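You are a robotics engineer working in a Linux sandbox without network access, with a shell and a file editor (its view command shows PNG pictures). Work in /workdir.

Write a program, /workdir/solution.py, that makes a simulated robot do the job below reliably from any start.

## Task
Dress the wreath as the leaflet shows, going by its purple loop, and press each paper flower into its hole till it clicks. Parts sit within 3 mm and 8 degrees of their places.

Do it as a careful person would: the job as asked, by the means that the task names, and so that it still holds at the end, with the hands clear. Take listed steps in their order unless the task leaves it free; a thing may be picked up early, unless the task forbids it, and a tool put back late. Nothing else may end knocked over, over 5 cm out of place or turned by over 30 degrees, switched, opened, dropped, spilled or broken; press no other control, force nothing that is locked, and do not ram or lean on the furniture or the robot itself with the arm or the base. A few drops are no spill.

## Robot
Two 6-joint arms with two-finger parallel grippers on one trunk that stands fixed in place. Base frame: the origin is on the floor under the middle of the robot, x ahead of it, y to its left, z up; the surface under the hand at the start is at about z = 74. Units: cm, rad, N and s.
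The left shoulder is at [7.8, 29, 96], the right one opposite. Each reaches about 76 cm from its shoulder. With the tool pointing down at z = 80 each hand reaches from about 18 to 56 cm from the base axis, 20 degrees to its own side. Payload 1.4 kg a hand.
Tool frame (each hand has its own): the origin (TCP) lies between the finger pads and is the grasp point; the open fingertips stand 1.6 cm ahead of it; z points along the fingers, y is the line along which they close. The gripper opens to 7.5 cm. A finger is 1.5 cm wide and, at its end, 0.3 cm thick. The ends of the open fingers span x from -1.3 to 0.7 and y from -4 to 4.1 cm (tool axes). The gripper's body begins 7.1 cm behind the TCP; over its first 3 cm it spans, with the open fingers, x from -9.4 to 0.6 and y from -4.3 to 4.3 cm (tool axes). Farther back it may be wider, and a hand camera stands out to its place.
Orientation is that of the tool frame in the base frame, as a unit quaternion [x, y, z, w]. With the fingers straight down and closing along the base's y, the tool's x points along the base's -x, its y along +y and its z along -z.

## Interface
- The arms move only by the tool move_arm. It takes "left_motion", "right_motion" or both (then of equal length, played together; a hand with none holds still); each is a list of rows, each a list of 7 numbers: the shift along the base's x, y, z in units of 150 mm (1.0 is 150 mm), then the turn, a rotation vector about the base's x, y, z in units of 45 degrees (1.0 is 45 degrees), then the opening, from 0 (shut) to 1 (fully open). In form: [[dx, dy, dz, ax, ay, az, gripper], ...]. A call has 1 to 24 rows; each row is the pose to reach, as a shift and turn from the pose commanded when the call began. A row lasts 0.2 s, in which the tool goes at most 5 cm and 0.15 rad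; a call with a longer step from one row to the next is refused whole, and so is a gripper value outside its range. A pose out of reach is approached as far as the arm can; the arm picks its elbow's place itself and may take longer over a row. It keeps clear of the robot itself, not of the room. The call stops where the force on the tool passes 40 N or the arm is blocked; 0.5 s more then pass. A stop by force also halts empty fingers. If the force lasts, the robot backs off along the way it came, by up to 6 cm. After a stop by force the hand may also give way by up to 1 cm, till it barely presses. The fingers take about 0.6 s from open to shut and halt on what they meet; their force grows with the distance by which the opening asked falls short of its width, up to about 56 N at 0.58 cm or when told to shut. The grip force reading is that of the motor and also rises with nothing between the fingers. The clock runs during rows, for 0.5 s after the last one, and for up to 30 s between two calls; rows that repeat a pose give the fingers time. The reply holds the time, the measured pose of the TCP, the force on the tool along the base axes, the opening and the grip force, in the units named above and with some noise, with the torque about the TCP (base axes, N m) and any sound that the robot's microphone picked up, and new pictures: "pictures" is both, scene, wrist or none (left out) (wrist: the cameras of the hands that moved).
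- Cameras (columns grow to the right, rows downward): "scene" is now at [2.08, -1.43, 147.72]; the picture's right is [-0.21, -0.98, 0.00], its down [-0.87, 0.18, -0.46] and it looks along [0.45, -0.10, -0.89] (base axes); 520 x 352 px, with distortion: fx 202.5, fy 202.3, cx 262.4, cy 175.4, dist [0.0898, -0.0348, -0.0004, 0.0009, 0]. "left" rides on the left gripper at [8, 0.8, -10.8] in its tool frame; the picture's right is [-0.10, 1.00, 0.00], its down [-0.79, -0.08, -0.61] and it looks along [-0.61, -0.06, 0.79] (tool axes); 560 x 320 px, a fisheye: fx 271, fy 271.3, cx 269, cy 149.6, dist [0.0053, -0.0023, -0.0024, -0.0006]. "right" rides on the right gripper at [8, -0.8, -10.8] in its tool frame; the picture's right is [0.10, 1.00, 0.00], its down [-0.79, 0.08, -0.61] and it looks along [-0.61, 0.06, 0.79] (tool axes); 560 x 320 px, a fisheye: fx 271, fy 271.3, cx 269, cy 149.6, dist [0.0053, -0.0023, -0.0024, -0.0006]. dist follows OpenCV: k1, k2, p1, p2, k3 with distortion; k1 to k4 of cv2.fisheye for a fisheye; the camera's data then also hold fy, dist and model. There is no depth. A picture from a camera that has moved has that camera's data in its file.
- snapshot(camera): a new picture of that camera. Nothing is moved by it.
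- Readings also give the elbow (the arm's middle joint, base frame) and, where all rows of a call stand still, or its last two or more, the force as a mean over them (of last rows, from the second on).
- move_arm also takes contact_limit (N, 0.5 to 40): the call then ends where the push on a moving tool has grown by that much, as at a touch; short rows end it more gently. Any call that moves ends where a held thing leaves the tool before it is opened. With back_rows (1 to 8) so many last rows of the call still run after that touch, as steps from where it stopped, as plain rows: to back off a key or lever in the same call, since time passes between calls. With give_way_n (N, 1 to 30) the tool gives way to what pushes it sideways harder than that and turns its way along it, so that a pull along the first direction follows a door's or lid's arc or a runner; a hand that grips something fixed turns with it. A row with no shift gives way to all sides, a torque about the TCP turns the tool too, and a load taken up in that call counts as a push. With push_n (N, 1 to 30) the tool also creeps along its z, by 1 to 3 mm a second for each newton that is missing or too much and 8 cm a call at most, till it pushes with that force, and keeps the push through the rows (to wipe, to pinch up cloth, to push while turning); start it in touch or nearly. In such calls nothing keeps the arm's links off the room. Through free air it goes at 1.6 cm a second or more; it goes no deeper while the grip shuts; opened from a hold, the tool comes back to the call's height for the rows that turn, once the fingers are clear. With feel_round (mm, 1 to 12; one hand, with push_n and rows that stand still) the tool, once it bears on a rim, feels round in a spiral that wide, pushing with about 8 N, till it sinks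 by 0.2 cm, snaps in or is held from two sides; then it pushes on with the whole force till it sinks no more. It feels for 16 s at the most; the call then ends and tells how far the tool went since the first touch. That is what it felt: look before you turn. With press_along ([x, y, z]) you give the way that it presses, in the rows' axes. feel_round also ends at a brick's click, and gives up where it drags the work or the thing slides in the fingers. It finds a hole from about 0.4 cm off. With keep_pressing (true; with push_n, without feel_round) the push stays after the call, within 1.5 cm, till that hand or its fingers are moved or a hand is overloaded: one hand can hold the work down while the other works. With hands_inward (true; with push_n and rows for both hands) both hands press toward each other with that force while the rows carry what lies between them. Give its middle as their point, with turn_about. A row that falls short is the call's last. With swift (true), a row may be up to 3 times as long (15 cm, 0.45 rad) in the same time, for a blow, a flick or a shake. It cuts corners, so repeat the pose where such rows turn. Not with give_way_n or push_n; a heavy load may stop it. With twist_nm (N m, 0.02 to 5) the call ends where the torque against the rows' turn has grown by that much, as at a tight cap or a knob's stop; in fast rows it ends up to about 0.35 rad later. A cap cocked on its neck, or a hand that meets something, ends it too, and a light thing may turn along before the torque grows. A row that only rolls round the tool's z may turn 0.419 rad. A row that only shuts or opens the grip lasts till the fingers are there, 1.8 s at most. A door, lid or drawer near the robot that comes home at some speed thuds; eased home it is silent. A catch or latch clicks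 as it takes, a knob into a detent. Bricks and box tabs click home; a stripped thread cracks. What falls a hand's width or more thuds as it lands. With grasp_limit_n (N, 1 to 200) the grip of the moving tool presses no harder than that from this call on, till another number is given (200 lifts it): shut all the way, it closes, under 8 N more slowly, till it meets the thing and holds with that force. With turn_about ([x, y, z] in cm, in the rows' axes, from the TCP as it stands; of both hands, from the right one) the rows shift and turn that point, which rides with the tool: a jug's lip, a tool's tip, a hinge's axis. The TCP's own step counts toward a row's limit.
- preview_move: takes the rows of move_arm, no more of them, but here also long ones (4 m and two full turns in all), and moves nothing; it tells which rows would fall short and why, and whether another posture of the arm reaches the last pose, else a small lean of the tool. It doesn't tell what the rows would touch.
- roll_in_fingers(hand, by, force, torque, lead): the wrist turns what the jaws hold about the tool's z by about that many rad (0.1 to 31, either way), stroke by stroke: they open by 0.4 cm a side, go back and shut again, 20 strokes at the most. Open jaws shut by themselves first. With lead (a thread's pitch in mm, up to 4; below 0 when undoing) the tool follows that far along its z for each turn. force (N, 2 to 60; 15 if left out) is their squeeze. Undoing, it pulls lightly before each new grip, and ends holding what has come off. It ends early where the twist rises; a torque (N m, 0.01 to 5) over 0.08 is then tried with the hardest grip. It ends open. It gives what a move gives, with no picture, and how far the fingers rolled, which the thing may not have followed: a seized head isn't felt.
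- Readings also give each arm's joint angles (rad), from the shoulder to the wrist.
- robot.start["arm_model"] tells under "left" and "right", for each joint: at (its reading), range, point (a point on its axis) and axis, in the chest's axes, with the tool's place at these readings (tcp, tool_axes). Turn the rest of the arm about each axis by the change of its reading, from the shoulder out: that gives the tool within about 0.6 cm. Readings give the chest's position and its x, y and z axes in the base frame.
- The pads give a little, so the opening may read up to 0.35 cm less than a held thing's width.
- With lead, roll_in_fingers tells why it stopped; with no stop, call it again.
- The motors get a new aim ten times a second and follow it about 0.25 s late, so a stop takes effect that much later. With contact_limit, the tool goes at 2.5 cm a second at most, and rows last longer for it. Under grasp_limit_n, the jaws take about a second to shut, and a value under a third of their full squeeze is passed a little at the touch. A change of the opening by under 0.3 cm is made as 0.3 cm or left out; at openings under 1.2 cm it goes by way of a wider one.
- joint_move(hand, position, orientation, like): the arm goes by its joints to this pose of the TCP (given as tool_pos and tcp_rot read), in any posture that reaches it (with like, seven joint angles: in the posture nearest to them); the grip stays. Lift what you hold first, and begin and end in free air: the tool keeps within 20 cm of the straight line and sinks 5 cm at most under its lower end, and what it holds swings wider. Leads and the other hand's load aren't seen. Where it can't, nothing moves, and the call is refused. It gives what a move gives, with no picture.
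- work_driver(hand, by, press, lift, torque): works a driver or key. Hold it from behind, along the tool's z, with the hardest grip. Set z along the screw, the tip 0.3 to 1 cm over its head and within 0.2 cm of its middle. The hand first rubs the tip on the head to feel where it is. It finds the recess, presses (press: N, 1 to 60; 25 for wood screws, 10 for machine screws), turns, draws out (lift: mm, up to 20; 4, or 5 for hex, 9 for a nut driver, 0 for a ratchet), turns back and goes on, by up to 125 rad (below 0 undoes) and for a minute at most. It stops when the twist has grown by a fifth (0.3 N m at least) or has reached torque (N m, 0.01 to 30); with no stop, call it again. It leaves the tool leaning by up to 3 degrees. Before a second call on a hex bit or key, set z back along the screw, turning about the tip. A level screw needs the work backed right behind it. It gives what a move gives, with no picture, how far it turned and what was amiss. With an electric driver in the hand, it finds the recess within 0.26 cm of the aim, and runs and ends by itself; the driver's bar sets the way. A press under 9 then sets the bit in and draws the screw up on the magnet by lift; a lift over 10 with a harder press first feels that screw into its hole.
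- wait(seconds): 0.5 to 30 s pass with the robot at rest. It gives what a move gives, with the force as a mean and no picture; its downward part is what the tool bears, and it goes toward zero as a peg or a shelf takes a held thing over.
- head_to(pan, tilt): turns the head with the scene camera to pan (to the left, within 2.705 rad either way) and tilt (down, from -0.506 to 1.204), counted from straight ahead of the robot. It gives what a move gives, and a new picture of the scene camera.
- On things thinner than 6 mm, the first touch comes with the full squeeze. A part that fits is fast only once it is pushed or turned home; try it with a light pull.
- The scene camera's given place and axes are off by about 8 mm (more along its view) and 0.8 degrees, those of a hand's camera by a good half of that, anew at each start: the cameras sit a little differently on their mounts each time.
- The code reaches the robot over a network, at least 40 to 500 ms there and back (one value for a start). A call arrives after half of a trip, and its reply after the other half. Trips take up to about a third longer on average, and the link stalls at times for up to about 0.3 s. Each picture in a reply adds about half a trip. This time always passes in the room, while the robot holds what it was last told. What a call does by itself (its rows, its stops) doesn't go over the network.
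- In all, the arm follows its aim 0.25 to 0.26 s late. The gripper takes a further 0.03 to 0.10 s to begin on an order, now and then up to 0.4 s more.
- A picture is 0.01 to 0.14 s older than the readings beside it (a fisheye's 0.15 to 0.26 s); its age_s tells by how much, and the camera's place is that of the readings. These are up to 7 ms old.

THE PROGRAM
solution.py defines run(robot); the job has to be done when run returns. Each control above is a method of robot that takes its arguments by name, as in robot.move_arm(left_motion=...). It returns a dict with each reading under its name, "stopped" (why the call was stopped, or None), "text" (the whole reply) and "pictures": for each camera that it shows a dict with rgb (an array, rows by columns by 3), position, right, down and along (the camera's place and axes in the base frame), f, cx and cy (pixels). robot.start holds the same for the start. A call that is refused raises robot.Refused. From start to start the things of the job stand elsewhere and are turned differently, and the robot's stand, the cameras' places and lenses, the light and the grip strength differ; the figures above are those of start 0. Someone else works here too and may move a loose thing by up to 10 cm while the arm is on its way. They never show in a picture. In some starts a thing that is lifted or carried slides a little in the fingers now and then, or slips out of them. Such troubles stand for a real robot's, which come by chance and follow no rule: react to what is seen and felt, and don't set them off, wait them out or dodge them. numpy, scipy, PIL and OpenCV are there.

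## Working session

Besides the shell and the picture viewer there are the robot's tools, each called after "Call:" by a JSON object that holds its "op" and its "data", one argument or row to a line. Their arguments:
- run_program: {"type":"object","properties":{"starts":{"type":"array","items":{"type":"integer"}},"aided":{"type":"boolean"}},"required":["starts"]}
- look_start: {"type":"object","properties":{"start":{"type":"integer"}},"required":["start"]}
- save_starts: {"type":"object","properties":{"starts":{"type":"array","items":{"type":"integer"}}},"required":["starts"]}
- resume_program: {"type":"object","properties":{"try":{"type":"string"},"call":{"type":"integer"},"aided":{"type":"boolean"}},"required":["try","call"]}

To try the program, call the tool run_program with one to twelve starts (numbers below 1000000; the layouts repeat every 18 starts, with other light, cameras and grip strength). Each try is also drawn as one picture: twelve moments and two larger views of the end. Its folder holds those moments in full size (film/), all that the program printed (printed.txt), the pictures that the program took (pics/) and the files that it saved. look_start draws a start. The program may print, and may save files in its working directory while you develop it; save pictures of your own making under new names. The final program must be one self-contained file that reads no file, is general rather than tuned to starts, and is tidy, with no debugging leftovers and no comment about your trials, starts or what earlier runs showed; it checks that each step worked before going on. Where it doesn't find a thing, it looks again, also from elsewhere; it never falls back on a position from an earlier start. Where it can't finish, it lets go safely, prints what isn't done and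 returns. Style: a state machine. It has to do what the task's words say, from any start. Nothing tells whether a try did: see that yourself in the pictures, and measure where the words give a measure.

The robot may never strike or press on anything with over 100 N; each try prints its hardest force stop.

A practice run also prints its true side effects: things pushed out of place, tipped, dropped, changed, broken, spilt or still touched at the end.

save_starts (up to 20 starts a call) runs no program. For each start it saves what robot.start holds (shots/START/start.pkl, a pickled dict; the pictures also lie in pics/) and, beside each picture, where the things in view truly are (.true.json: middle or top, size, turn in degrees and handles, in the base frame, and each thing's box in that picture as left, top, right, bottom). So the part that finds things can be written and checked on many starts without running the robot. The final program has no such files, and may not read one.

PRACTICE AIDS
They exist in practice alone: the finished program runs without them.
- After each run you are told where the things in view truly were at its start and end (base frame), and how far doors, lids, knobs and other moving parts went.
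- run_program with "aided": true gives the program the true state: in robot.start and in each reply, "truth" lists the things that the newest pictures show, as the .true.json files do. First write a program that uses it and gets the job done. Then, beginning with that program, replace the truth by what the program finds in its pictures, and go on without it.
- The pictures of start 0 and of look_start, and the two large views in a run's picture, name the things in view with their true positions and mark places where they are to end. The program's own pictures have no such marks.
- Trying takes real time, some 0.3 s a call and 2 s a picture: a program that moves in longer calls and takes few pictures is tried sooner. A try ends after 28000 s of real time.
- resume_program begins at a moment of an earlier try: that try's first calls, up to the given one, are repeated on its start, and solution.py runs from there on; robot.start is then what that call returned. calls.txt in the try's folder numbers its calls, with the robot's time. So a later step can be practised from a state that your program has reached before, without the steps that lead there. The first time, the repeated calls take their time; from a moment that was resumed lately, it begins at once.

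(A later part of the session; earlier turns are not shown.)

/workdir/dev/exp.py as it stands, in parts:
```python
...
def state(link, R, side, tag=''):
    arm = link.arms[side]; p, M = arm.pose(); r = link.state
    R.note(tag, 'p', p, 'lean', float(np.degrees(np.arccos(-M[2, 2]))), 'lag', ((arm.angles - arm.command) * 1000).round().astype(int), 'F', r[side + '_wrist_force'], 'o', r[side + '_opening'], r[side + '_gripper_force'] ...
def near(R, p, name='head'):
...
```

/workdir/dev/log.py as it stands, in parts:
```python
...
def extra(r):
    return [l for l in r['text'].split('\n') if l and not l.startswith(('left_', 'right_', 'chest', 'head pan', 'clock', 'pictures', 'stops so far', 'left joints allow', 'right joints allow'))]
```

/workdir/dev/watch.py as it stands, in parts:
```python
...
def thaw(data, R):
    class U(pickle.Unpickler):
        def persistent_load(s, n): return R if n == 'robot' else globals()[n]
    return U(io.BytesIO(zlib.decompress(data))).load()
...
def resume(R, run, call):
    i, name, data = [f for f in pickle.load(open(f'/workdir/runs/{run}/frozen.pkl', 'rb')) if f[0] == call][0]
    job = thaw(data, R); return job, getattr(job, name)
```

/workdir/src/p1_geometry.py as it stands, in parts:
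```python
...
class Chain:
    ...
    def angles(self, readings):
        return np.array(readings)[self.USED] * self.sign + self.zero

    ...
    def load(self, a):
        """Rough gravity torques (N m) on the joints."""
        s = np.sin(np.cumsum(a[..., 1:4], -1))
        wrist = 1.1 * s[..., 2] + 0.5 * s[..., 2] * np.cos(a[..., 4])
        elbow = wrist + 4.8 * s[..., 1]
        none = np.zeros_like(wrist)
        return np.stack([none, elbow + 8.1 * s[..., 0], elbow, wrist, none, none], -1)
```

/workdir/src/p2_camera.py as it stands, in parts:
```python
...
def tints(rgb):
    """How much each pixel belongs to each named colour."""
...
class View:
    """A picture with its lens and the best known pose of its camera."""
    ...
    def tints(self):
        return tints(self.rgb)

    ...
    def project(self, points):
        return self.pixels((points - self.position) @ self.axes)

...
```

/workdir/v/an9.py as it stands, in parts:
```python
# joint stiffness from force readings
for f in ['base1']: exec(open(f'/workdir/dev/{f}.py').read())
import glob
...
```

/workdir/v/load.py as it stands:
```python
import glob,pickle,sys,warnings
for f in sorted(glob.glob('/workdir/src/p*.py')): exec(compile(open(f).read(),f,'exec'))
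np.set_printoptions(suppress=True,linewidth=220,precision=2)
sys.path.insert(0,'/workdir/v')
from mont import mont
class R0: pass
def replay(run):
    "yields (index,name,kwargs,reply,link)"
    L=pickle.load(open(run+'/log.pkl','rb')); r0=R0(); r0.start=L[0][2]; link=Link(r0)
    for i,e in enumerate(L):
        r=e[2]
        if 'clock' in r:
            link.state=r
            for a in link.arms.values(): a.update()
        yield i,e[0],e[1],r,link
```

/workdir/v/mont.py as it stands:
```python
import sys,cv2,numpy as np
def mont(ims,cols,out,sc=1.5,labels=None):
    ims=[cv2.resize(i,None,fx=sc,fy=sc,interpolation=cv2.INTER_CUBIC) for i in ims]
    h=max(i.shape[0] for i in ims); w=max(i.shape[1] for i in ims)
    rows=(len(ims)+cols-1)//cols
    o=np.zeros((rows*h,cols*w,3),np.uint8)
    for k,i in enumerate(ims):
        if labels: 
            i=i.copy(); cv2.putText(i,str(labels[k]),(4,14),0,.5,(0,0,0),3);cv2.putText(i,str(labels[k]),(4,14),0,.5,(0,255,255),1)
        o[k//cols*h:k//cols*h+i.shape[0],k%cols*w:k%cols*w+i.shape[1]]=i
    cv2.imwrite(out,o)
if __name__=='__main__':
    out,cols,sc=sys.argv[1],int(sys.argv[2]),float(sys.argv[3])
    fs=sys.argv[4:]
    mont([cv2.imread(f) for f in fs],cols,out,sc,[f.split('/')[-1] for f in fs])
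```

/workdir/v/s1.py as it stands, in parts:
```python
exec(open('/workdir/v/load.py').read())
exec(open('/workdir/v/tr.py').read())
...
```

View /workdir/v/b.png

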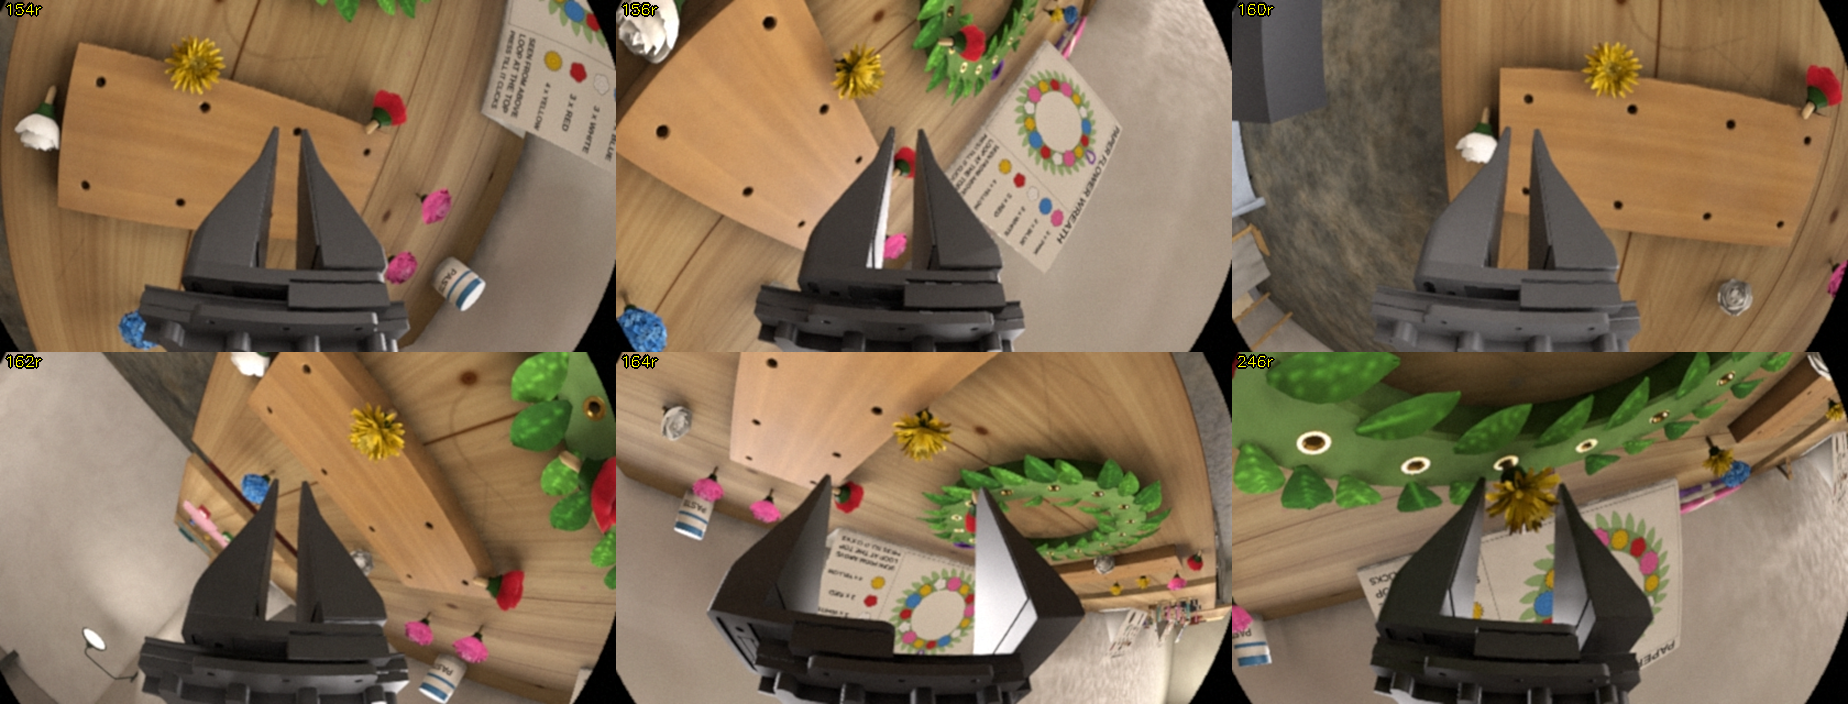

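View /workdir/v/a.png

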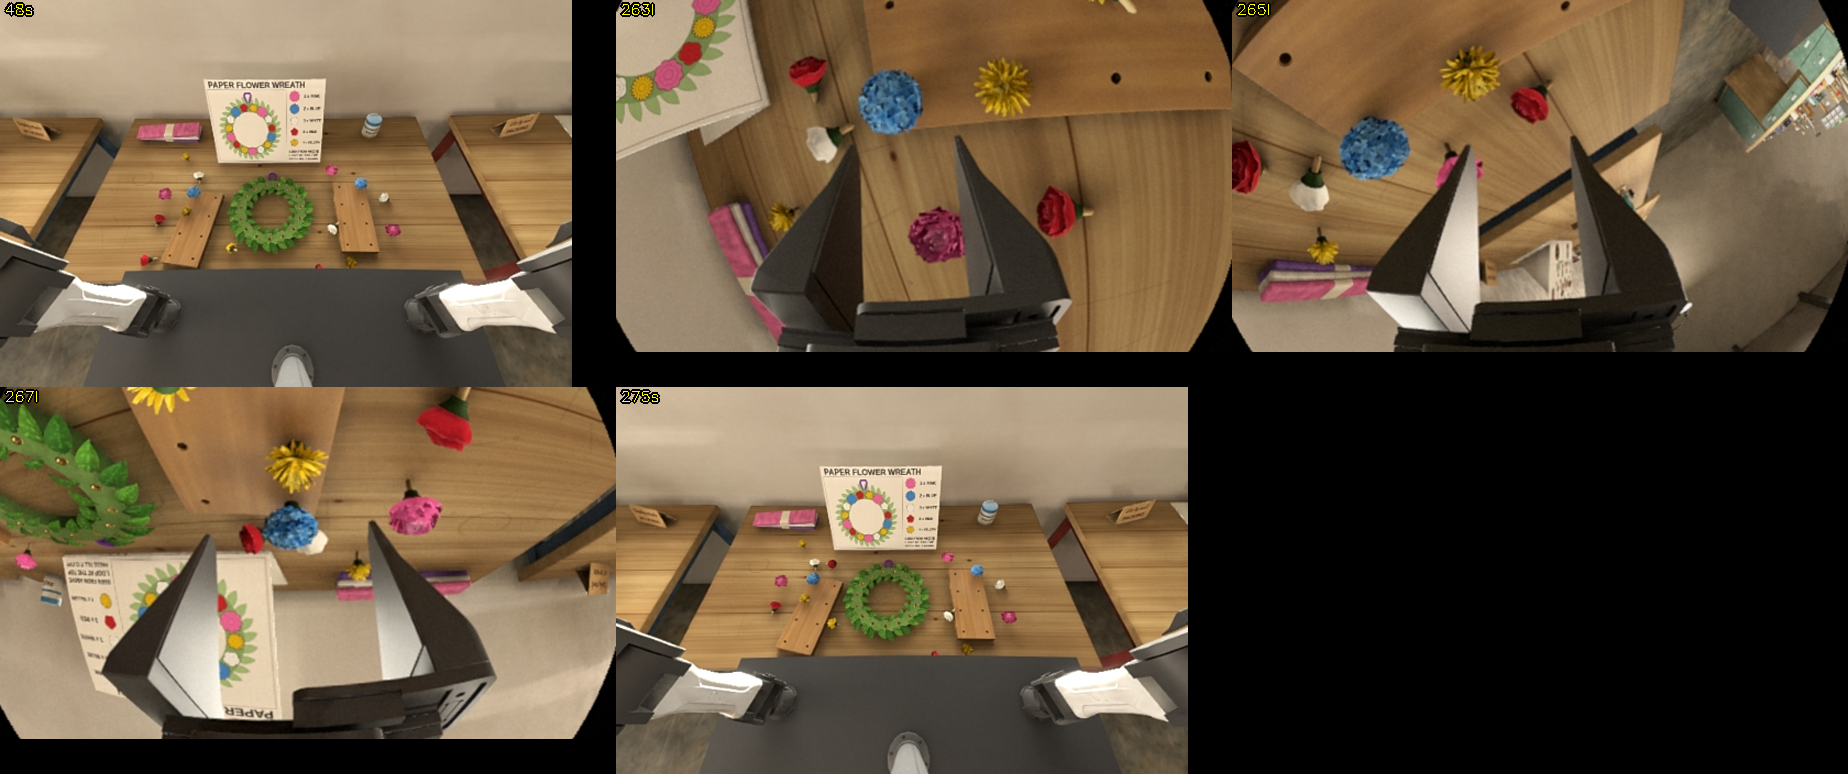

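```bash
cd /workdir; cat > v/rr.py <<'E'
exec(open('/workdir/v/load.py').read())
for f in ('log','exp','watch'): exec(open(f'/workdir/dev/{f}.py').read())
class Run:
    def __init__(s,name):
        s.name=name; d='/workdir/runs/'+name; s.frozen=pickle.load(open(d+'/frozen.pkl','rb')); j=s.job(10**6); s.L=[]; s.meta={}
        s.arms=j.link.arms
        for i,n,k,r,link in replay(d):
            s.L.append((n,k,r)); s.meta[i]={sd:(a.angles.copy(),a.heading.copy(),a.opening) for sd,a in link.arms.items()}
    def job(s,i): return thaw([f for f in s.frozen if f[0]<=i][-1][2],None)
    def view(s,i):
        (c,p),=s.L[i][2]['pictures'].items()
        if c=='scene': v=View(p); v.position+=s.job(i).scene_shift; return v
        a=s.arms[c]; a.angles,a.heading,o=s.meta[i][c]; a.link.state=dict(a.link.state); a.link.state[c+'_opening']=o
        return View(p,a)
    def truth(s,i): return s.L[i][2].get('truth',[])
def u8(x): return np.clip(x,0,255).astype(np.uint8)
E
cat > /tmp/t.py <<'E'
exec(open('/workdir/v/rr.py').read())
ims=[];lab=[]
for name,idx,p in (('013_start7',(154,156,160,162,164),(40.6,-40.3,77.95)),('013_start13',(263,265,267),(37.5,35.9,77.95)),('013_start0',(139,141,144),(20.1,8.4,77.15))):
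    r=Run(name)
    for i in idx:
        if not r.L[i][2].get('pictures'): print(name,i,'no'); continue
        v=r.view(i); x,y=v.project(np.array(p)).astype(int); sl=np.s_[max(0,y-45):y+45,x-45:x+45]
        a=u8(v.rgb[sl][...,::-1]).copy(); a[min(y,45),45]=(255,0,0); b=u8(255*np.dstack([v.tints['shade'],v.tints['calyx'],v.tints['yellow']])[sl])
        ims+=[cv2.resize(a,(90,90)),cv2.resize(b,(90,90))]; lab+=[str(i),'']
mont(ims,6,'/workdir/v/a.png',3,lab)
E
python3 /tmp/t.py
```

```text
(no output)
```

View /workdir/v/a.png

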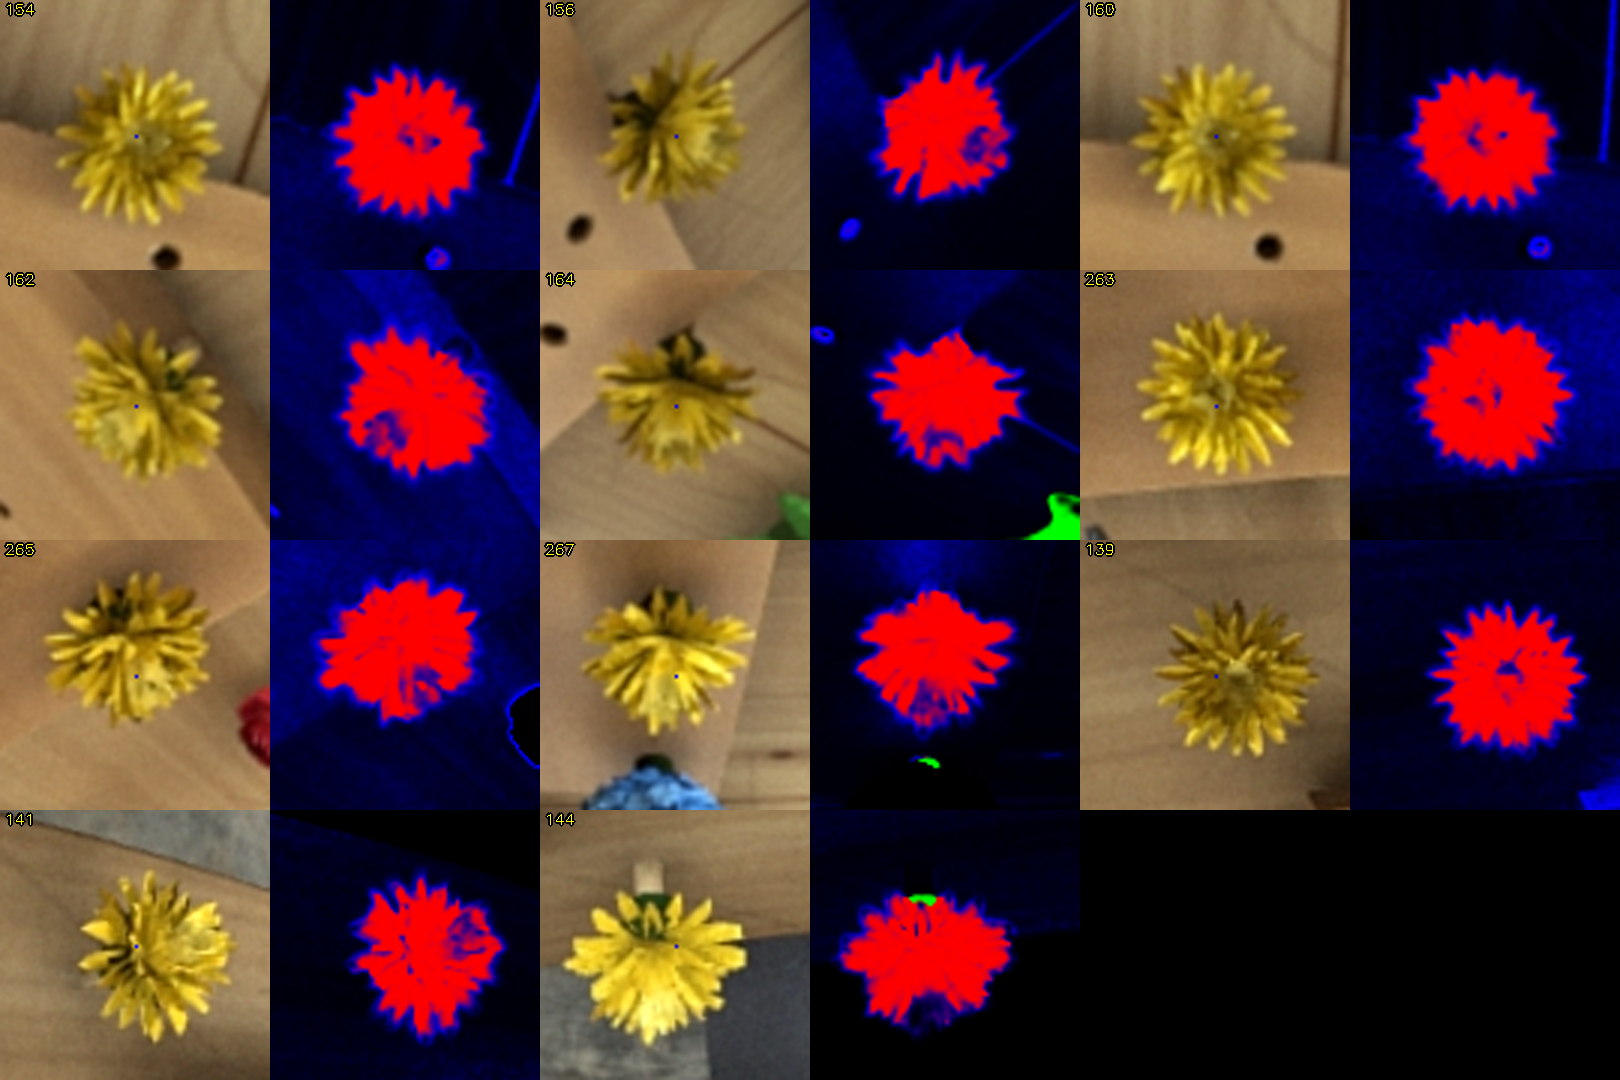

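```bash
cd /workdir; grep -v "^.*ERRORS" runs/012_start3/notes.txt | cut -c1-210 | head -90; grep -h "press \|heard" runs/010_start3/notes.txt runs/011_start3/notes.txt runs/010_start13/notes.txt | cut -c1-200 | head -50
```

```text
0: restored ['chest axes', 'head pan, tilt', 'taken', 'truth', 'pictures', 'arm_model'] 483.9 484.1
3: over p [42.03 17.57 85.89] lean 10.58 lag [  0 -24  21   8  -7   2] F [-4.6, 2.5, 0.6] o 0.0 17.1  
4:    truth chrys [42.4, 17.7, 76.8] tilt 0 foot 74.6 wreath [42.4, 7.1] -90.0
4:    wreath [42.4, 7.1, 75.2] 0
5: on top p [42.07 17.69 80.89] lean 10.32 lag [ -6 -28  -6  10  16 -10] F [0.9, -1.3, 4.2] o 0.0 16.5  
6:    truth chrys [42.4, 17.7, 76.8] tilt 0 foot 74.6 wreath [42.4, 7.1] -90.0
6:    wreath [42.4, 7.1, 75.2] 0
7: top 6 p [41.92 17.7  80.77] lean 10.16 lag [ -2 -27 -10  -3   1   0] F [2.0, -1.2, 4.1] o 0.0 17.1  
8:    truth chrys [42.4, 17.7, 76.8] tilt 1 foot 74.6 wreath [42.4, 7.1] -90.0
8:    wreath [42.4, 7.1, 75.2] 0
9: top 10 p [41.81 17.66 80.63] lean 9.99 lag [ -1 -42 -23  -2   5  -2] F [2.0, -1.5, 8.8] o 0.0 17.3  
10:    truth chrys [42.4, 17.7, 76.8] tilt 3 foot 74.5 wreath [42.4, 7.1] -90.0
10:    wreath [42.4, 7.1, 75.2] 0
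11: top 15 p [41.69 17.71 80.48] lean 9.77 lag [  0 -64 -35  -1   2   0] F [2.7, -0.9, 11.8] o 0.0 17.4  
12:    truth chrys [42.3, 17.7, 76.8] tilt 5 foot 74.4 wreath [42.4, 7.1] -90.0
12:    wreath [42.4, 7.1, 75.2] 0
13: top 20 p [41.43 17.75 80.31] lean 9.28 lag [  0 -86 -47   5   5  -1] F [-1.8, -0.5, 18.5] o 0.0 17.2  
14:    truth chrys [42.2, 17.7, 76.7] tilt 9 foot 74.2 wreath [42.4, 7.1] -90.0
14:    wreath [42.4, 7.1, 75.2] 0
15: top 25 p [41.41 17.77 80.23] lean 9.29 lag [   1 -108  -62    7    6    1] F [-0.2, -0.3, 22.6] o 0.0 17.3  
16:    truth chrys [42.2, 17.7, 76.7] tilt 9 foot 74.2 wreath [42.4, 7.1] -90.0
16:    wreath [42.4, 7.1, 75.2] 0
17: top 31 p [41.11 17.83 79.89] lean 8.69 lag [   0 -129  -72   10    8   -1] F [-0.5, -0.7, 28.9] o 0.0 17.1  
18:    truth chrys [42.2, 17.7, 76.7] tilt 9 foot 74.2 wreath [42.4, 7.1] -90.0
18:    wreath [42.4, 7.1, 75.2] 0
19: up p [42.36 17.66 86.88] lean 10.15 lag [ -4  32   8 -11  14   9] F [1.6, -1.4, -3.1] o 0.0 17.4  
20:    truth chrys [42.4, 17.7, 76.8] tilt 0 foot 74.6 wreath [42.4, 7.1] -90.0
20:    wreath [42.4, 7.1, 75.2] 0
24: gripped p [42.63 17.8  77.94] lean 30.51 lag [ -1 -24 -14  12 -12  -1] F [-0.4, 0.1, 4.0] o 3.77 17.5  
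25:    truth chrys [42.5, 17.7, 76.8] tilt 1 foot 74.6 wreath [42.4, 7.1] -90.0
25:    wreath [42.4, 7.1, 75.2] 0
26: pull 0.6 p [42.57 17.75 78.35] lean 30.03 lag [ -1  25  14 -12 -22  13] F [0.4, 0.8, -6.7] o 3.77 17.2  
27:    truth chrys [42.4, 17.7, 77.1] tilt 1 foot 74.9 wreath [42.4, 7.1] -90.0
27:    wreath [42.4, 7.1, 75.2] 0
28: pull 1.2 p [42.48 17.85 78.73] lean 30.13 lag [  3  28 -10 -25 -19  11] F [4.5, -2.5, -4.7] o 3.77 16.7  
29:    truth chrys [42.3, 17.7, 77.5] tilt 1 foot 75.3 wreath [42.3, 7.0] -89.0
29:    wreath [42.3, 7.0, 75.2] 0
30: pull 0 p [42.46 17.79 77.92] lean 30.22 lag [  3 -26 -12  17 -19   1] F [-0.8, -0.1, 5.1] o 3.77 17.3  
31:    truth chrys [42.4, 17.7, 76.8] tilt 1 foot 74.6 wreath [42.3, 7.0] -89.0
31:    wreath [42.3, 7.0, 75.2] 0
33: released p [42.42 17.6  86.01] lean 30.74 lag [ -6  14  17  -9 -13 -13] F [-2.0, -1.7, -4.7] o 6.47 0.0  
34:    truth chrys [42.5, 17.8, 76.8] tilt 0 foot 74.6 wreath [42.4, 7.2] -90.0
34:    wreath [42.4, 7.2, 75.2] 0
39:    truth peony [46.7, -2.3, 77.0] tilt 0 foot 74.5 wreath [42.4, 7.2] -90.0
39: ===== right peony head [46.7 -2.3 77. ] 74.5
40: down p [46.6  -2.39 78.17] lean 29.98 lag [  1 -26  -6  11 -15 -14] F [0.3, 0.5, 3.4] o 7.44 0.0  
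41:    truth peony [46.7, -2.3, 77.0] tilt 0 foot 74.5 wreath [42.4, 7.2] -90.0
42: grip p [46.62 -2.49 78.08] lean 29.86 lag [  1 -24  -6  11  -8  -8] F [-2.8, -1.3, 3.3] o 4.59 16.3  
43:    truth peony [46.7, -2.3, 77.0] tilt 0 foot 74.5 wreath [42.4, 7.2] -90.0
43: tip in tool [ 1.49 -0.    2.93]
47: --- off (0, 0) tip moved [ 0.03 -0.09  0.02] 0.8242148 eyelet-H [-0.29 -0.41  0.  ] True
54: landed [0.13 1.19] height 0.84
55: stroke p [49.85  0.48 79.27] lean 26.92 lag [  0 -36   5  -2  -2   0] F [-5.6, -3.2, 2.7] o 4.59 16.0  
55: tip - H (fwd,left,up) [-0.07 -0.   -0.24] joints moved [ 0. 21.  1. -2. -2.  0.] 31.8
56:    truth peony [50.0, 0.6, 78.3] tilt 3 foot 75.6 wreath [42.4, 7.2] -90.0
57: press 3 p [49.85  0.48 79.27] lean 26.92 lag [  0 -19 -11 -20   0   0] F [-0.8, -0.5, 1.5] o 4.59 16.6  
58:    truth peony [50.0, 0.6, 78.3] tilt 3 foot 75.6 wreath [42.4, 7.2] -90.0
59: press 6 p [49.89  0.51 79.25] lean 27.09 lag [  0 -38 -20 -45   0   0] F [2.1, 1.5, 4.3] o 4.59 16.4  
60:    truth peony [50.1, 0.7, 78.2] tilt 3 foot 75.6 wreath [42.4, 7.2] -90.0
61: press 9 p [49.45  0.23 78.09] lean 25.75 lag [  0 -39 -24 -63  -1   0] F [-0.1, 2.3, 5.7] o 4.62 17.6  
62:    truth peony [49.7, 0.5, 77.1] tilt 2 foot 74.5 wreath [42.2, 7.1] -91.0
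63: press 12 p [49.42  0.23 77.91] lean 25.69 lag [  2 -72 -41 -77   1   0] F [-2.4, -1.8, 10.4] o 4.66 20.8  
64:    truth peony [49.8, 0.5, 77.1] tilt 1 foot 74.6 wreath [42.2, 7.1] -91.0
65: press 16 p [49.35  0.18 77.8 ] lean 25.47 lag [  0 -98 -57 -95   1  -2] F [-0.6, -0.7, 15.2] o 4.66 20.3  
66:    truth peony [49.8, 0.5, 77.1] tilt 0 foot 74.6 wreath [42.2, 7.1] -91.0
67: press 20 p [49.27  0.13 77.63] lean 25.19 lag [   0 -122  -72 -117    1   -1] F [-1.5, -0.6, 18.1] o 4.66 20.7  ['heard: snap']
68:    truth peony [49.8, 0.5, 77.0] tilt 0 foot 74.5 wreath [42.2, 7.1] -91.0
69: press 25 p [49.06  0.03 77.21] lean 24.74 lag [   1 -151  -82 -149    1   -3] F [-1.1, -0.1, 23.2] o 4.62 19.4  
70:    truth peony [49.8, 0.5, 77.0] tilt 0 foot 74.5 wreath [42.2, 7.1] -91.0
71: eased p [49.56  0.38 77.86] lean 26.08 lag [ 0 -8 -9 -8  0  3] F [4.5, 2.5, 3.3] o 4.62 18.9  
74:    truth peony [49.8, 0.5, 77.0] tilt 0 foot 74.5 wreath [42.2, 7.1] -91.0
77: gripped p [49.6  0.5 78.1] lean 29.73 lag [ -1 -25  -8  16 -11  -9] F [-2.3, -1.6, 3.7] o 4.66 16.5  
78:    truth peony [49.8, 0.5, 77.0] tilt 0 foot 74.5 wreath [42.1, 7.1] -91.0
78:    wreath [42.1, 7.1, 75.2] 0
79: pull 0.6 p [49.53  0.31 78.39] lean 29.07 lag [ 4 42 20 -5 12 13] F [-1.8, -0.4, -5.7] o 4.66 17.1  
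80:    truth peony [49.6, 0.4, 77.1] tilt 0 foot 74.6 wreath [42.0, 6.9] -91.0
80:    wreath [42.0, 6.9, 75.3] 0
81: pull 1.2 p [49.33  0.2  78.54] lean 28.31 lag [-3 50 18  1 -9  1] F [-1.4, -1.1, -6.4] o 4.66 16.6  
82:    truth peony [49.5, 0.2, 77.2] tilt 1 foot 74.7 wreath [41.9, 6.8] -91.0
82:    wreath [41.9, 6.8, 75.3] 1
83: pull 0 p [49.34  0.1  78.11] lean 28.32 lag [  2 -24 -19  51  10   3] F [-0.8, -0.3, 4.7] o 4.66 16.6  
84:    truth peony [49.5, 0.2, 77.0] tilt 0 foot 74.5 wreath [41.9, 6.8] -91.0
84:    wreath [41.9, 6.8, 75.2] 0
86: released p [50.01  0.62 86.54] lean 30.64 lag [ -5  30  17 -20 -13 -10] F [3.4, 2.4, -2.9] o 6.47 0.1  
87:    truth peony [49.5, 0.2, 77.0] tilt 0 foot 74.5 wreath [41.9, 6.8] -91.0
87:    wreath [41.9, 6.8, 75.2] 0
129: press 3 p [52.97  9.1  79.19] lean 27.59 lag [ -2 -18 -11 -18  -3   0] F [-0.9, -0.3, 1.4] o 4.37 16.2  
131: press 6 p [52.82  9.15 79.02] lean 27.31 lag [  0 -35 -17 -39   0   1] F [1.6, -0.1, 2.6] o 4.37 16.0  
133: press 9 p [52.47  9.31 78.25] lean 26.25 lag [  0 -40 -29 -55  -2   1] F [0.5, -0.2, 4.1] o 4.37 16.8  
135: press 12 p [52.39  9.34 77.98] lean 26.09 lag [  0 -67 -37 -75  -3   2] F [2.9, -0.9, 11.0] o 4.37 16.0  
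137: press 16 p [52.29  9.52 77.51] lean 25.75 lag [   0  -86  -50 -100  -15    2] F [4.0, -1.4, 13.6] o 4.25 15.7  
139: press 20 p [52.17  9.63 77.2 ] lean 25.48 lag [   0 -113  -63 -117  -11    4] F [2.3, -1.3, 19.3] o 4.22 16.5  
141: press 25 p [51.97  9.61 77.  ] lean 25.14 lag [  -2 -144  -80 -138  -11    5] F [0.5, 0.1, 24.0] o 4.22 16.6  
171: press 3 p [43.31 17.55 78.98] lean 27.37 lag [  0 -14  -9 -20   1   0] F [1.3, 0.4, 2.2] o 3.7 16.6  
173: press 6 p [43.2  17.56 78.86] lean 27.14 lag [ -3 -25 -16 -40   0   0] F [0.2, 0.9, 3.5] o 3.7 16.3  
175: press 9 p [43.14 17.6  78.72] lean 26.92 lag [  2 -36 -27 -60   2   0] F [0.6, 0.6, 4.6] o 3.7 16.6  
177: press 12 p [42.49 17.81 78.1 ] lean 25.25 lag [  0 -42 -32 -64   3   0] F [2.2, -1.5, 4.1] o 3.77 20.4  
179: press 16 p [42.17 17.95 77.77] lean 24.64 lag [  1 -65 -39 -93   4   2] F [1.4, -0.4, 10.2] o 3.77 20.3  
181: press 20 p [42.14 17.96 77.63] lean 24.65 lag [   0  -84  -53 -115    5   -1] F [0.4, -1.1, 17.7] o 3.77 19.6  
183: press 25 p [41.92 18.06 77.45] lean 24.26 lag [   2 -106  -65 -137    6   -1] F [0.0, -0.3, 22.2] o 3.77 20.6  
264: press 3 p [47.41 -1.97 79.01] lean 27.99 lag [  0 -18 -11 -20   0   0] F [1.9, 1.5, 2.1] o 4.55 16.7  
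266: press 6 p [47.39 -1.98 78.96] lean 27.99 lag [  0 -35 -19 -43   0   0] F [1.7, 1.6, 4.2] o 4.55 17.2  
268: press 9 p [46.87 -2.27 78.04] lean 26.59 lag [  1 -39 -23 -59  -1  -2] F [0.7, 1.4, 6.0] o 4.55 16.9  
270: press 12 p [46.86 -2.35 77.89] lean 26.54 lag [ -1 -67 -38 -78   1   0] F [2.5, 2.3, 11.7] o 4.55 17.0  
272: press 16 p [46.76 -2.39 77.74] lean 26.32 lag [  1 -90 -52 -98   0  -2] F [0.4, 1.4, 15.3] o 4.55 16.9  
274: press 20 p [46.63 -2.54 77.56] lean 25.81 lag [   2 -112  -68 -114    7   -1] F [-3.2, -1.4, 19.2] o 4.55 16.6  
276: press 25 p [46.43 -2.68 77.33] lean 25.38 lag [   4 -141  -79 -143   11   -5] F [-3.9, 0.0, 23.8] o 4.55 17.5  
1: press 28 p [46.37 -2.79 77.24] lean 25.52 lag [   2 -154  -85 -172   19  -10] F [-0.8, 1.2, 24.3] o 4.55 17.1  
3: press 33 p [46.2  -2.82 76.69] lean 25.04 lag [   4 -176 -108 -194   26   -9] F [1.7, 3.4, 29.5] o 4.55 17.7  
6: press 38 p [46.98 -2.33 77.98] lean 27.63 lag [ 0 -3 -2  0  2  0] F [1.3, 1.7, 1.5] o 4.55 17.3  ['stops so far: 1']
34: grip 45 p [51.82  9.19 78.68] lean 29.97 lag [ 2 28 -1 15 -9  1] F [5.6, 5.4, -0.3] o 4.0 36.7  ['heard: crack', 'stops so far: 1']
106: press 3 p [48.9   5.01 79.08] lean 27.31 lag [  1 -18 -11 -20  -1   0] F [-1.8, 1.4, 1.8] o 4.59 16.2  
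108: press 6 p [48.7   5.13 78.71] lean 26.81 lag [  0 -30 -16 -43  -1   1] F [1.3, -1.3, 3.4] o 4.59 15.7  
110: press 9 p [48.47  5.21 78.1 ] lean 26.02 lag [ -1 -39 -32 -61  -2   1] F [1.3, -2.1, 6.0] o 4.59 15.5  
112: press 12 p [48.41  5.25 78.01] lean 25.91 lag [  0 -69 -40 -79  -3   1] F [1.2, -0.6, 12.6] o 4.59 15.4  
114: press 16 p [48.28  5.28 77.86] lean 25.63 lag [  -2  -91  -53 -102   -2    2] F [0.2, 0.6, 15.1] o 4.59 15.7  
116: press 20 p [48.19  5.4  77.35] lean 25.53 lag [   2 -108  -59 -141   -9    2] F [-0.8, 0.4, 17.0] o 4.56 15.5  
118: press 25 p [47.97  5.52 76.96] lean 25.08 lag [   0 -139  -78 -160   -5    3] F [-0.5, 0.1, 21.5] o 4.54 16.0  
145: press 3 p [43.9  16.67 78.9 ] lean 27.33 lag [ -2 -14  -9 -19  -1   0] F [-0.3, -0.9, 1.5] o 4.28 15.8  
147: press 6 p [43.73 16.71 78.77] lean 27.05 lag [  0 -27 -15 -40   0   1] F [1.1, 0.1, 1.9] o 4.28 15.9  
149: press 9 p [43.3  16.87 78.19] lean 26.04 lag [  0 -30 -21 -60  -3   1] F [0.1, 0.2, 4.0] o 4.28 15.5  
151: press 12 p [43.19 16.91 78.09] lean 25.88 lag [  0 -53 -33 -75  -5   2] F [1.7, -0.4, 10.5] o 4.28 16.7  
153: press 16 p [43.17 16.91 78.  ] lean 25.88 lag [   0  -70  -46 -101   -5    2] F [1.4, -1.0, 15.8] o 4.28 15.8  
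155: press 20 p [42.87 17.03 77.6 ] lean 25.04 lag [   0  -81  -57 -118   -8    2] F [-0.5, -0.5, 16.6] o 4.23 15.7  
157: press 25 p [42.54 17.13 77.33] lean 24.48 lag [  -2 -109  -65 -142   -9    3] F [-1.6, 1.2, 23.4] o 4.23 15.5  
233: press 3 p [44.08 -1.33 79.64] lean 28.56 lag [  0 -18 -10 -20   0   0] F [1.6, 1.5, 3.1] o 4.31 16.1  
235: press 6 p [43.88 -1.48 79.41] lean 28.08 lag [  0 -31 -16 -38   0  -1] F [2.1, 1.3, 3.2] o 4.31 16.0  
237: press 9 p [43.39 -1.83 78.5 ] lean 26.57 lag [  0 -33 -23 -54   0  -1] F [2.1, 1.3, 5.5] o 4.28 16.2  
239: press 12 p [43.33 -1.85 78.37] lean 26.47 lag [  0 -62 -37 -71   0  -1] F [-0.7, -0.3, 10.0] o 4.28 15.8  
241: press 16 p [43.32 -1.86 78.33] lean 26.41 lag [  0 -84 -52 -91   0  -1] F [2.8, 1.7, 14.8] o 4.28 16.2  
243: press 20 p [43.1  -2.16 77.65] lean 25.39 lag [   1  -93  -63 -112   11   -3] F [0.1, 0.3, 15.5] o 4.2 15.3  
245: press 25 p [42.85 -2.26 77.35] lean 24.89 lag [   2 -128  -74 -130    7   -3] F [-1.3, -1.4, 23.3] o 4.17 16.2  
281: press 3 p [31.11 -0.62 79.02] lean 27.46 lag [ -2 -13  -9 -17  -3   0] F [0.2, 0.8, 2.5] o 4.56 15.6  
283: press 6 p [31.12 -0.63 79.02] lean 27.46 lag [  0 -26 -18 -38   0   1] F [0.7, 0.6, 2.6] o 4.56 16.0  
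285: press 9 p [30.71 -1.09 78.43] lean 26.07 lag [  0 -28 -20 -50  -4   1] F [0.7, 0.4, 3.6] o 4.54 16.3  
287: press 12 p [30.59 -1.2  78.21] lean 25.68 lag [  0 -46 -33 -69  -7   1] F [0.2, 1.1, 10.2] o 4.54 15.9  
```

```bash
cd /workdir; cat > /tmp/t.py <<'E'
exec(open('/workdir/v/rr.py').read())
r=Run('013_start13'); v=r.view(267); x,y=v.project(np.array((37.5,35.9,77.95))).astype(int)
def sh(v,x,y):
    c=cv2.GaussianBlur(v.rgb,(0,0),.6)[y,x]; t=c.sum()+15; return (c.round(),((c[::2]+5)/t).round(3).tolist())
for dy in range(-30,24,3): print(dy,sh(v,x-3,y+dy))
r=Run('013_start0'); v=r.view(144); x,y=v.project(np.array((20.1,8.4,77.15))).astype(int)
for dy in range(-28,34,3): print(dy,sh(v,x-9,y+dy))
E
python3 /tmp/t.py; cat v/an19.py | head -40
```

```text
-30 (array([92., 68., 36.], dtype=float32), [0.4580000042915344, 0.19499999284744263])
-27 (array([42., 34.,  0.], dtype=float32), [0.5130000114440918, 0.05999999865889549])
-24 (array([70., 50.,  2.], dtype=float32), [0.5450000166893005, 0.050999999046325684])
-21 (array([105.,  76.,   8.], dtype=float32), [0.5379999876022339, 0.06599999964237213])
-18 (array([100.,  77.,  10.], dtype=float32), [0.5210000276565552, 0.07400000095367432])
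-15 (array([59., 42.,  0.], dtype=float32), [0.5519999861717224, 0.04399999976158142])
-12 (array([161., 135.,  30.], dtype=float32), [0.4860000014305115, 0.10400000214576721])
-9 (array([211., 177.,  33.], dtype=float32), [0.4959999918937683, 0.0860000029206276])
-6 (array([222., 187.,  29.], dtype=float32), [0.5009999871253967, 0.07500000298023224])
-3 (array([213., 174.,  20.], dtype=float32), [0.515999972820282, 0.05900000035762787])
0 (array([191., 163.,  37.], dtype=float32), [0.4830000102519989, 0.10300000011920929])
3 (array([176., 155.,  45.], dtype=float32), [0.46299999952316284, 0.12700000405311584])
6 (array([180., 160.,  50.], dtype=float32), [0.4569999873638153, 0.13600000739097595])
9 (array([200., 180.,  68.], dtype=float32), [0.4429999887943268, 0.15700000524520874])
12 (array([193., 173.,  59.], dtype=float32), [0.44999998807907104, 0.1459999978542328])
15 (array([180., 155.,  61.], dtype=float32), [0.44999998807907104, 0.16099999845027924])
18 (array([130., 105.,  61.], dtype=float32), [0.4350000023841858, 0.21299999952316284])
21 (array([119.,  95.,  70.], dtype=float32), [0.414000004529953, 0.25])
-28 (array([142., 120.,  85.], dtype=float32), [0.4050000011920929, 0.25])
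-25 (array([166., 146., 104.], dtype=float32), [0.39800000190734863, 0.25200000405311584])
-22 (array([200., 176., 131.], dtype=float32), [0.3930000066757202, 0.25999999046325684])
-19 (array([194., 181., 136.], dtype=float32), [0.3790000081062317, 0.2669999897480011])
-16 (array([54., 66., 19.], dtype=float32), [0.38199999928474426, 0.1550000011920929])
-13 (array([169., 152.,  57.], dtype=float32), [0.44200000166893005, 0.1589999943971634])
-10 (array([174., 148.,  31.], dtype=float32), [0.4860000014305115, 0.09700000286102295])
-7 (array([124., 112.,  25.], dtype=float32), [0.46700000762939453, 0.11100000143051147])
-4 (array([87., 83., 20.], dtype=float32), [0.44699999690055847, 0.11999999731779099])
-1 (array([125., 104.,  17.], dtype=float32), [0.49900001287460327, 0.08500000089406967])
2 (array([184., 155.,  31.], dtype=float32), [0.4909999966621399, 0.0949999988079071])
5 (array([207., 174.,  29.], dtype=float32), [0.49900001287460327, 0.07999999821186066])
8 (array([237., 199.,  37.], dtype=float32), [0.4959999918937683, 0.0860000029206276])
11 (array([249., 215.,  42.], dtype=float32), [0.4869999885559082, 0.09099999815225601])
14 (array([253., 222.,  55.], dtype=float32), [0.4740000069141388, 0.10999999940395355])
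17 (array([257., 236.,  87.], dtype=float32), [0.4410000145435333, 0.15399999916553497])
20 (array([263., 258., 126.], dtype=float32), [0.4050000011920929, 0.1979999989271164])
23 (array([262., 259., 134.], dtype=float32), [0.39899998903274536, 0.2070000022649765])
26 (array([258., 249., 120.], dtype=float32), [0.4090000092983246, 0.19499999284744263])
29 (array([255., 243., 112.], dtype=float32), [0.41600000858306885, 0.18700000643730164])
32 (array([197., 191., 116.], dtype=float32), [0.3880000114440918, 0.23399999737739563])
exec(open('/workdir/v/load.py').read())
import re,time
exec(open('/workdir/dev/exp.py').read())
DATA=[]
for run in ('010_start3','010_start13'):
    N=open(f'/workdir/runs/{run}/notes.txt').read().split('\n')
    V={int(l.split(':')[0]):l for l in N if 'VIEW' in l}; C={int(l.split(':')[0]):l.split()[2] for l in N if 'calib' in l}
    recent=[]; F={}
    for i,name,k,r,link in replay('/workdir/runs/'+run):
        if name=='snapshot': recent.append(View(r['pictures'][k['camera']],link.arms[k['camera']])); T=r['truth']
        if i in C:
            arm=link.arms[C[i]]; ring=true_ring([t for t in T if 'leafy' in t['name']][0]); vs=recent[-7:]
            got,q=fit_arm(arm,[(v,*m) for v in vs for m in [number_eyelets(v,ring[2])] if m],find_fingertips(vs)); print(run,C[i],q,got-ring,arm.errors[13:])
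            arm.errors[13:15]+=ring[:2]-got[:2]
        if i in V:
            fp=np.array(re.search(r'\[(.*)\]',V[i]).group(1).split(),float); t=min(T,key=lambda t:norm(np.array(t['centre'])-fp))
            F.setdefault(tuple(fp),[t,[]])[1].append(recent[-1])
    for fp,(t,vs) in F.items():
        n=t['name'][:4]; col={'peon':'pink','hydr':'blue','chry':'yellow'}.get(n) or max(('red','white'),key=lambda c:Glimpse(vs[0],c,np.array(fp)).seen[0].reshape(33,33)[10:23,10:23].sum())
        DATA.append((run,t,col,vs))
def test(verbose=True):
    ims=[];lab=[]
    for run,t,col,vs in DATA:
        g0=np.array(t['centre'])+[.7,-.5,0]; g0[2]=76.5; t0=time.time(); G=[Glimpse(v,col,g0) for v in vs]; good=[bool(g.good) for g in G]
        if not all(good): continue
        c,u,sh,q=fit_flower(G,g0); mid=c+(t['size'][2]/2-KINDS[col].waist)*u
        if verbose: print(run[-2:],f'{col:6}',t['tilt'],'->',round(np.degrees(np.arccos(u[2]))),'az',round(np.degrees(bearing(u))),'err',mid-t['centre'],'q %.2f'%q,'sh',norm(sh),'' if all(good) else good,'%.1fs'%(time.time()-t0))
        for g,s in zip(G,sh):
            d=g.draw(c+s,u); ims.append((np.dstack([d[0],np.maximum(g.seen[1],.5*d[1]),g.seen[0]]).reshape(33,33,3)*255).clip(0,255).astype(np.uint8)); lab.append(f"{col[0]}{t['tilt']}")
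    mont(ims,10,'/workdir/v/a.png',4,lab)
if __name__=='__main__': test()
```

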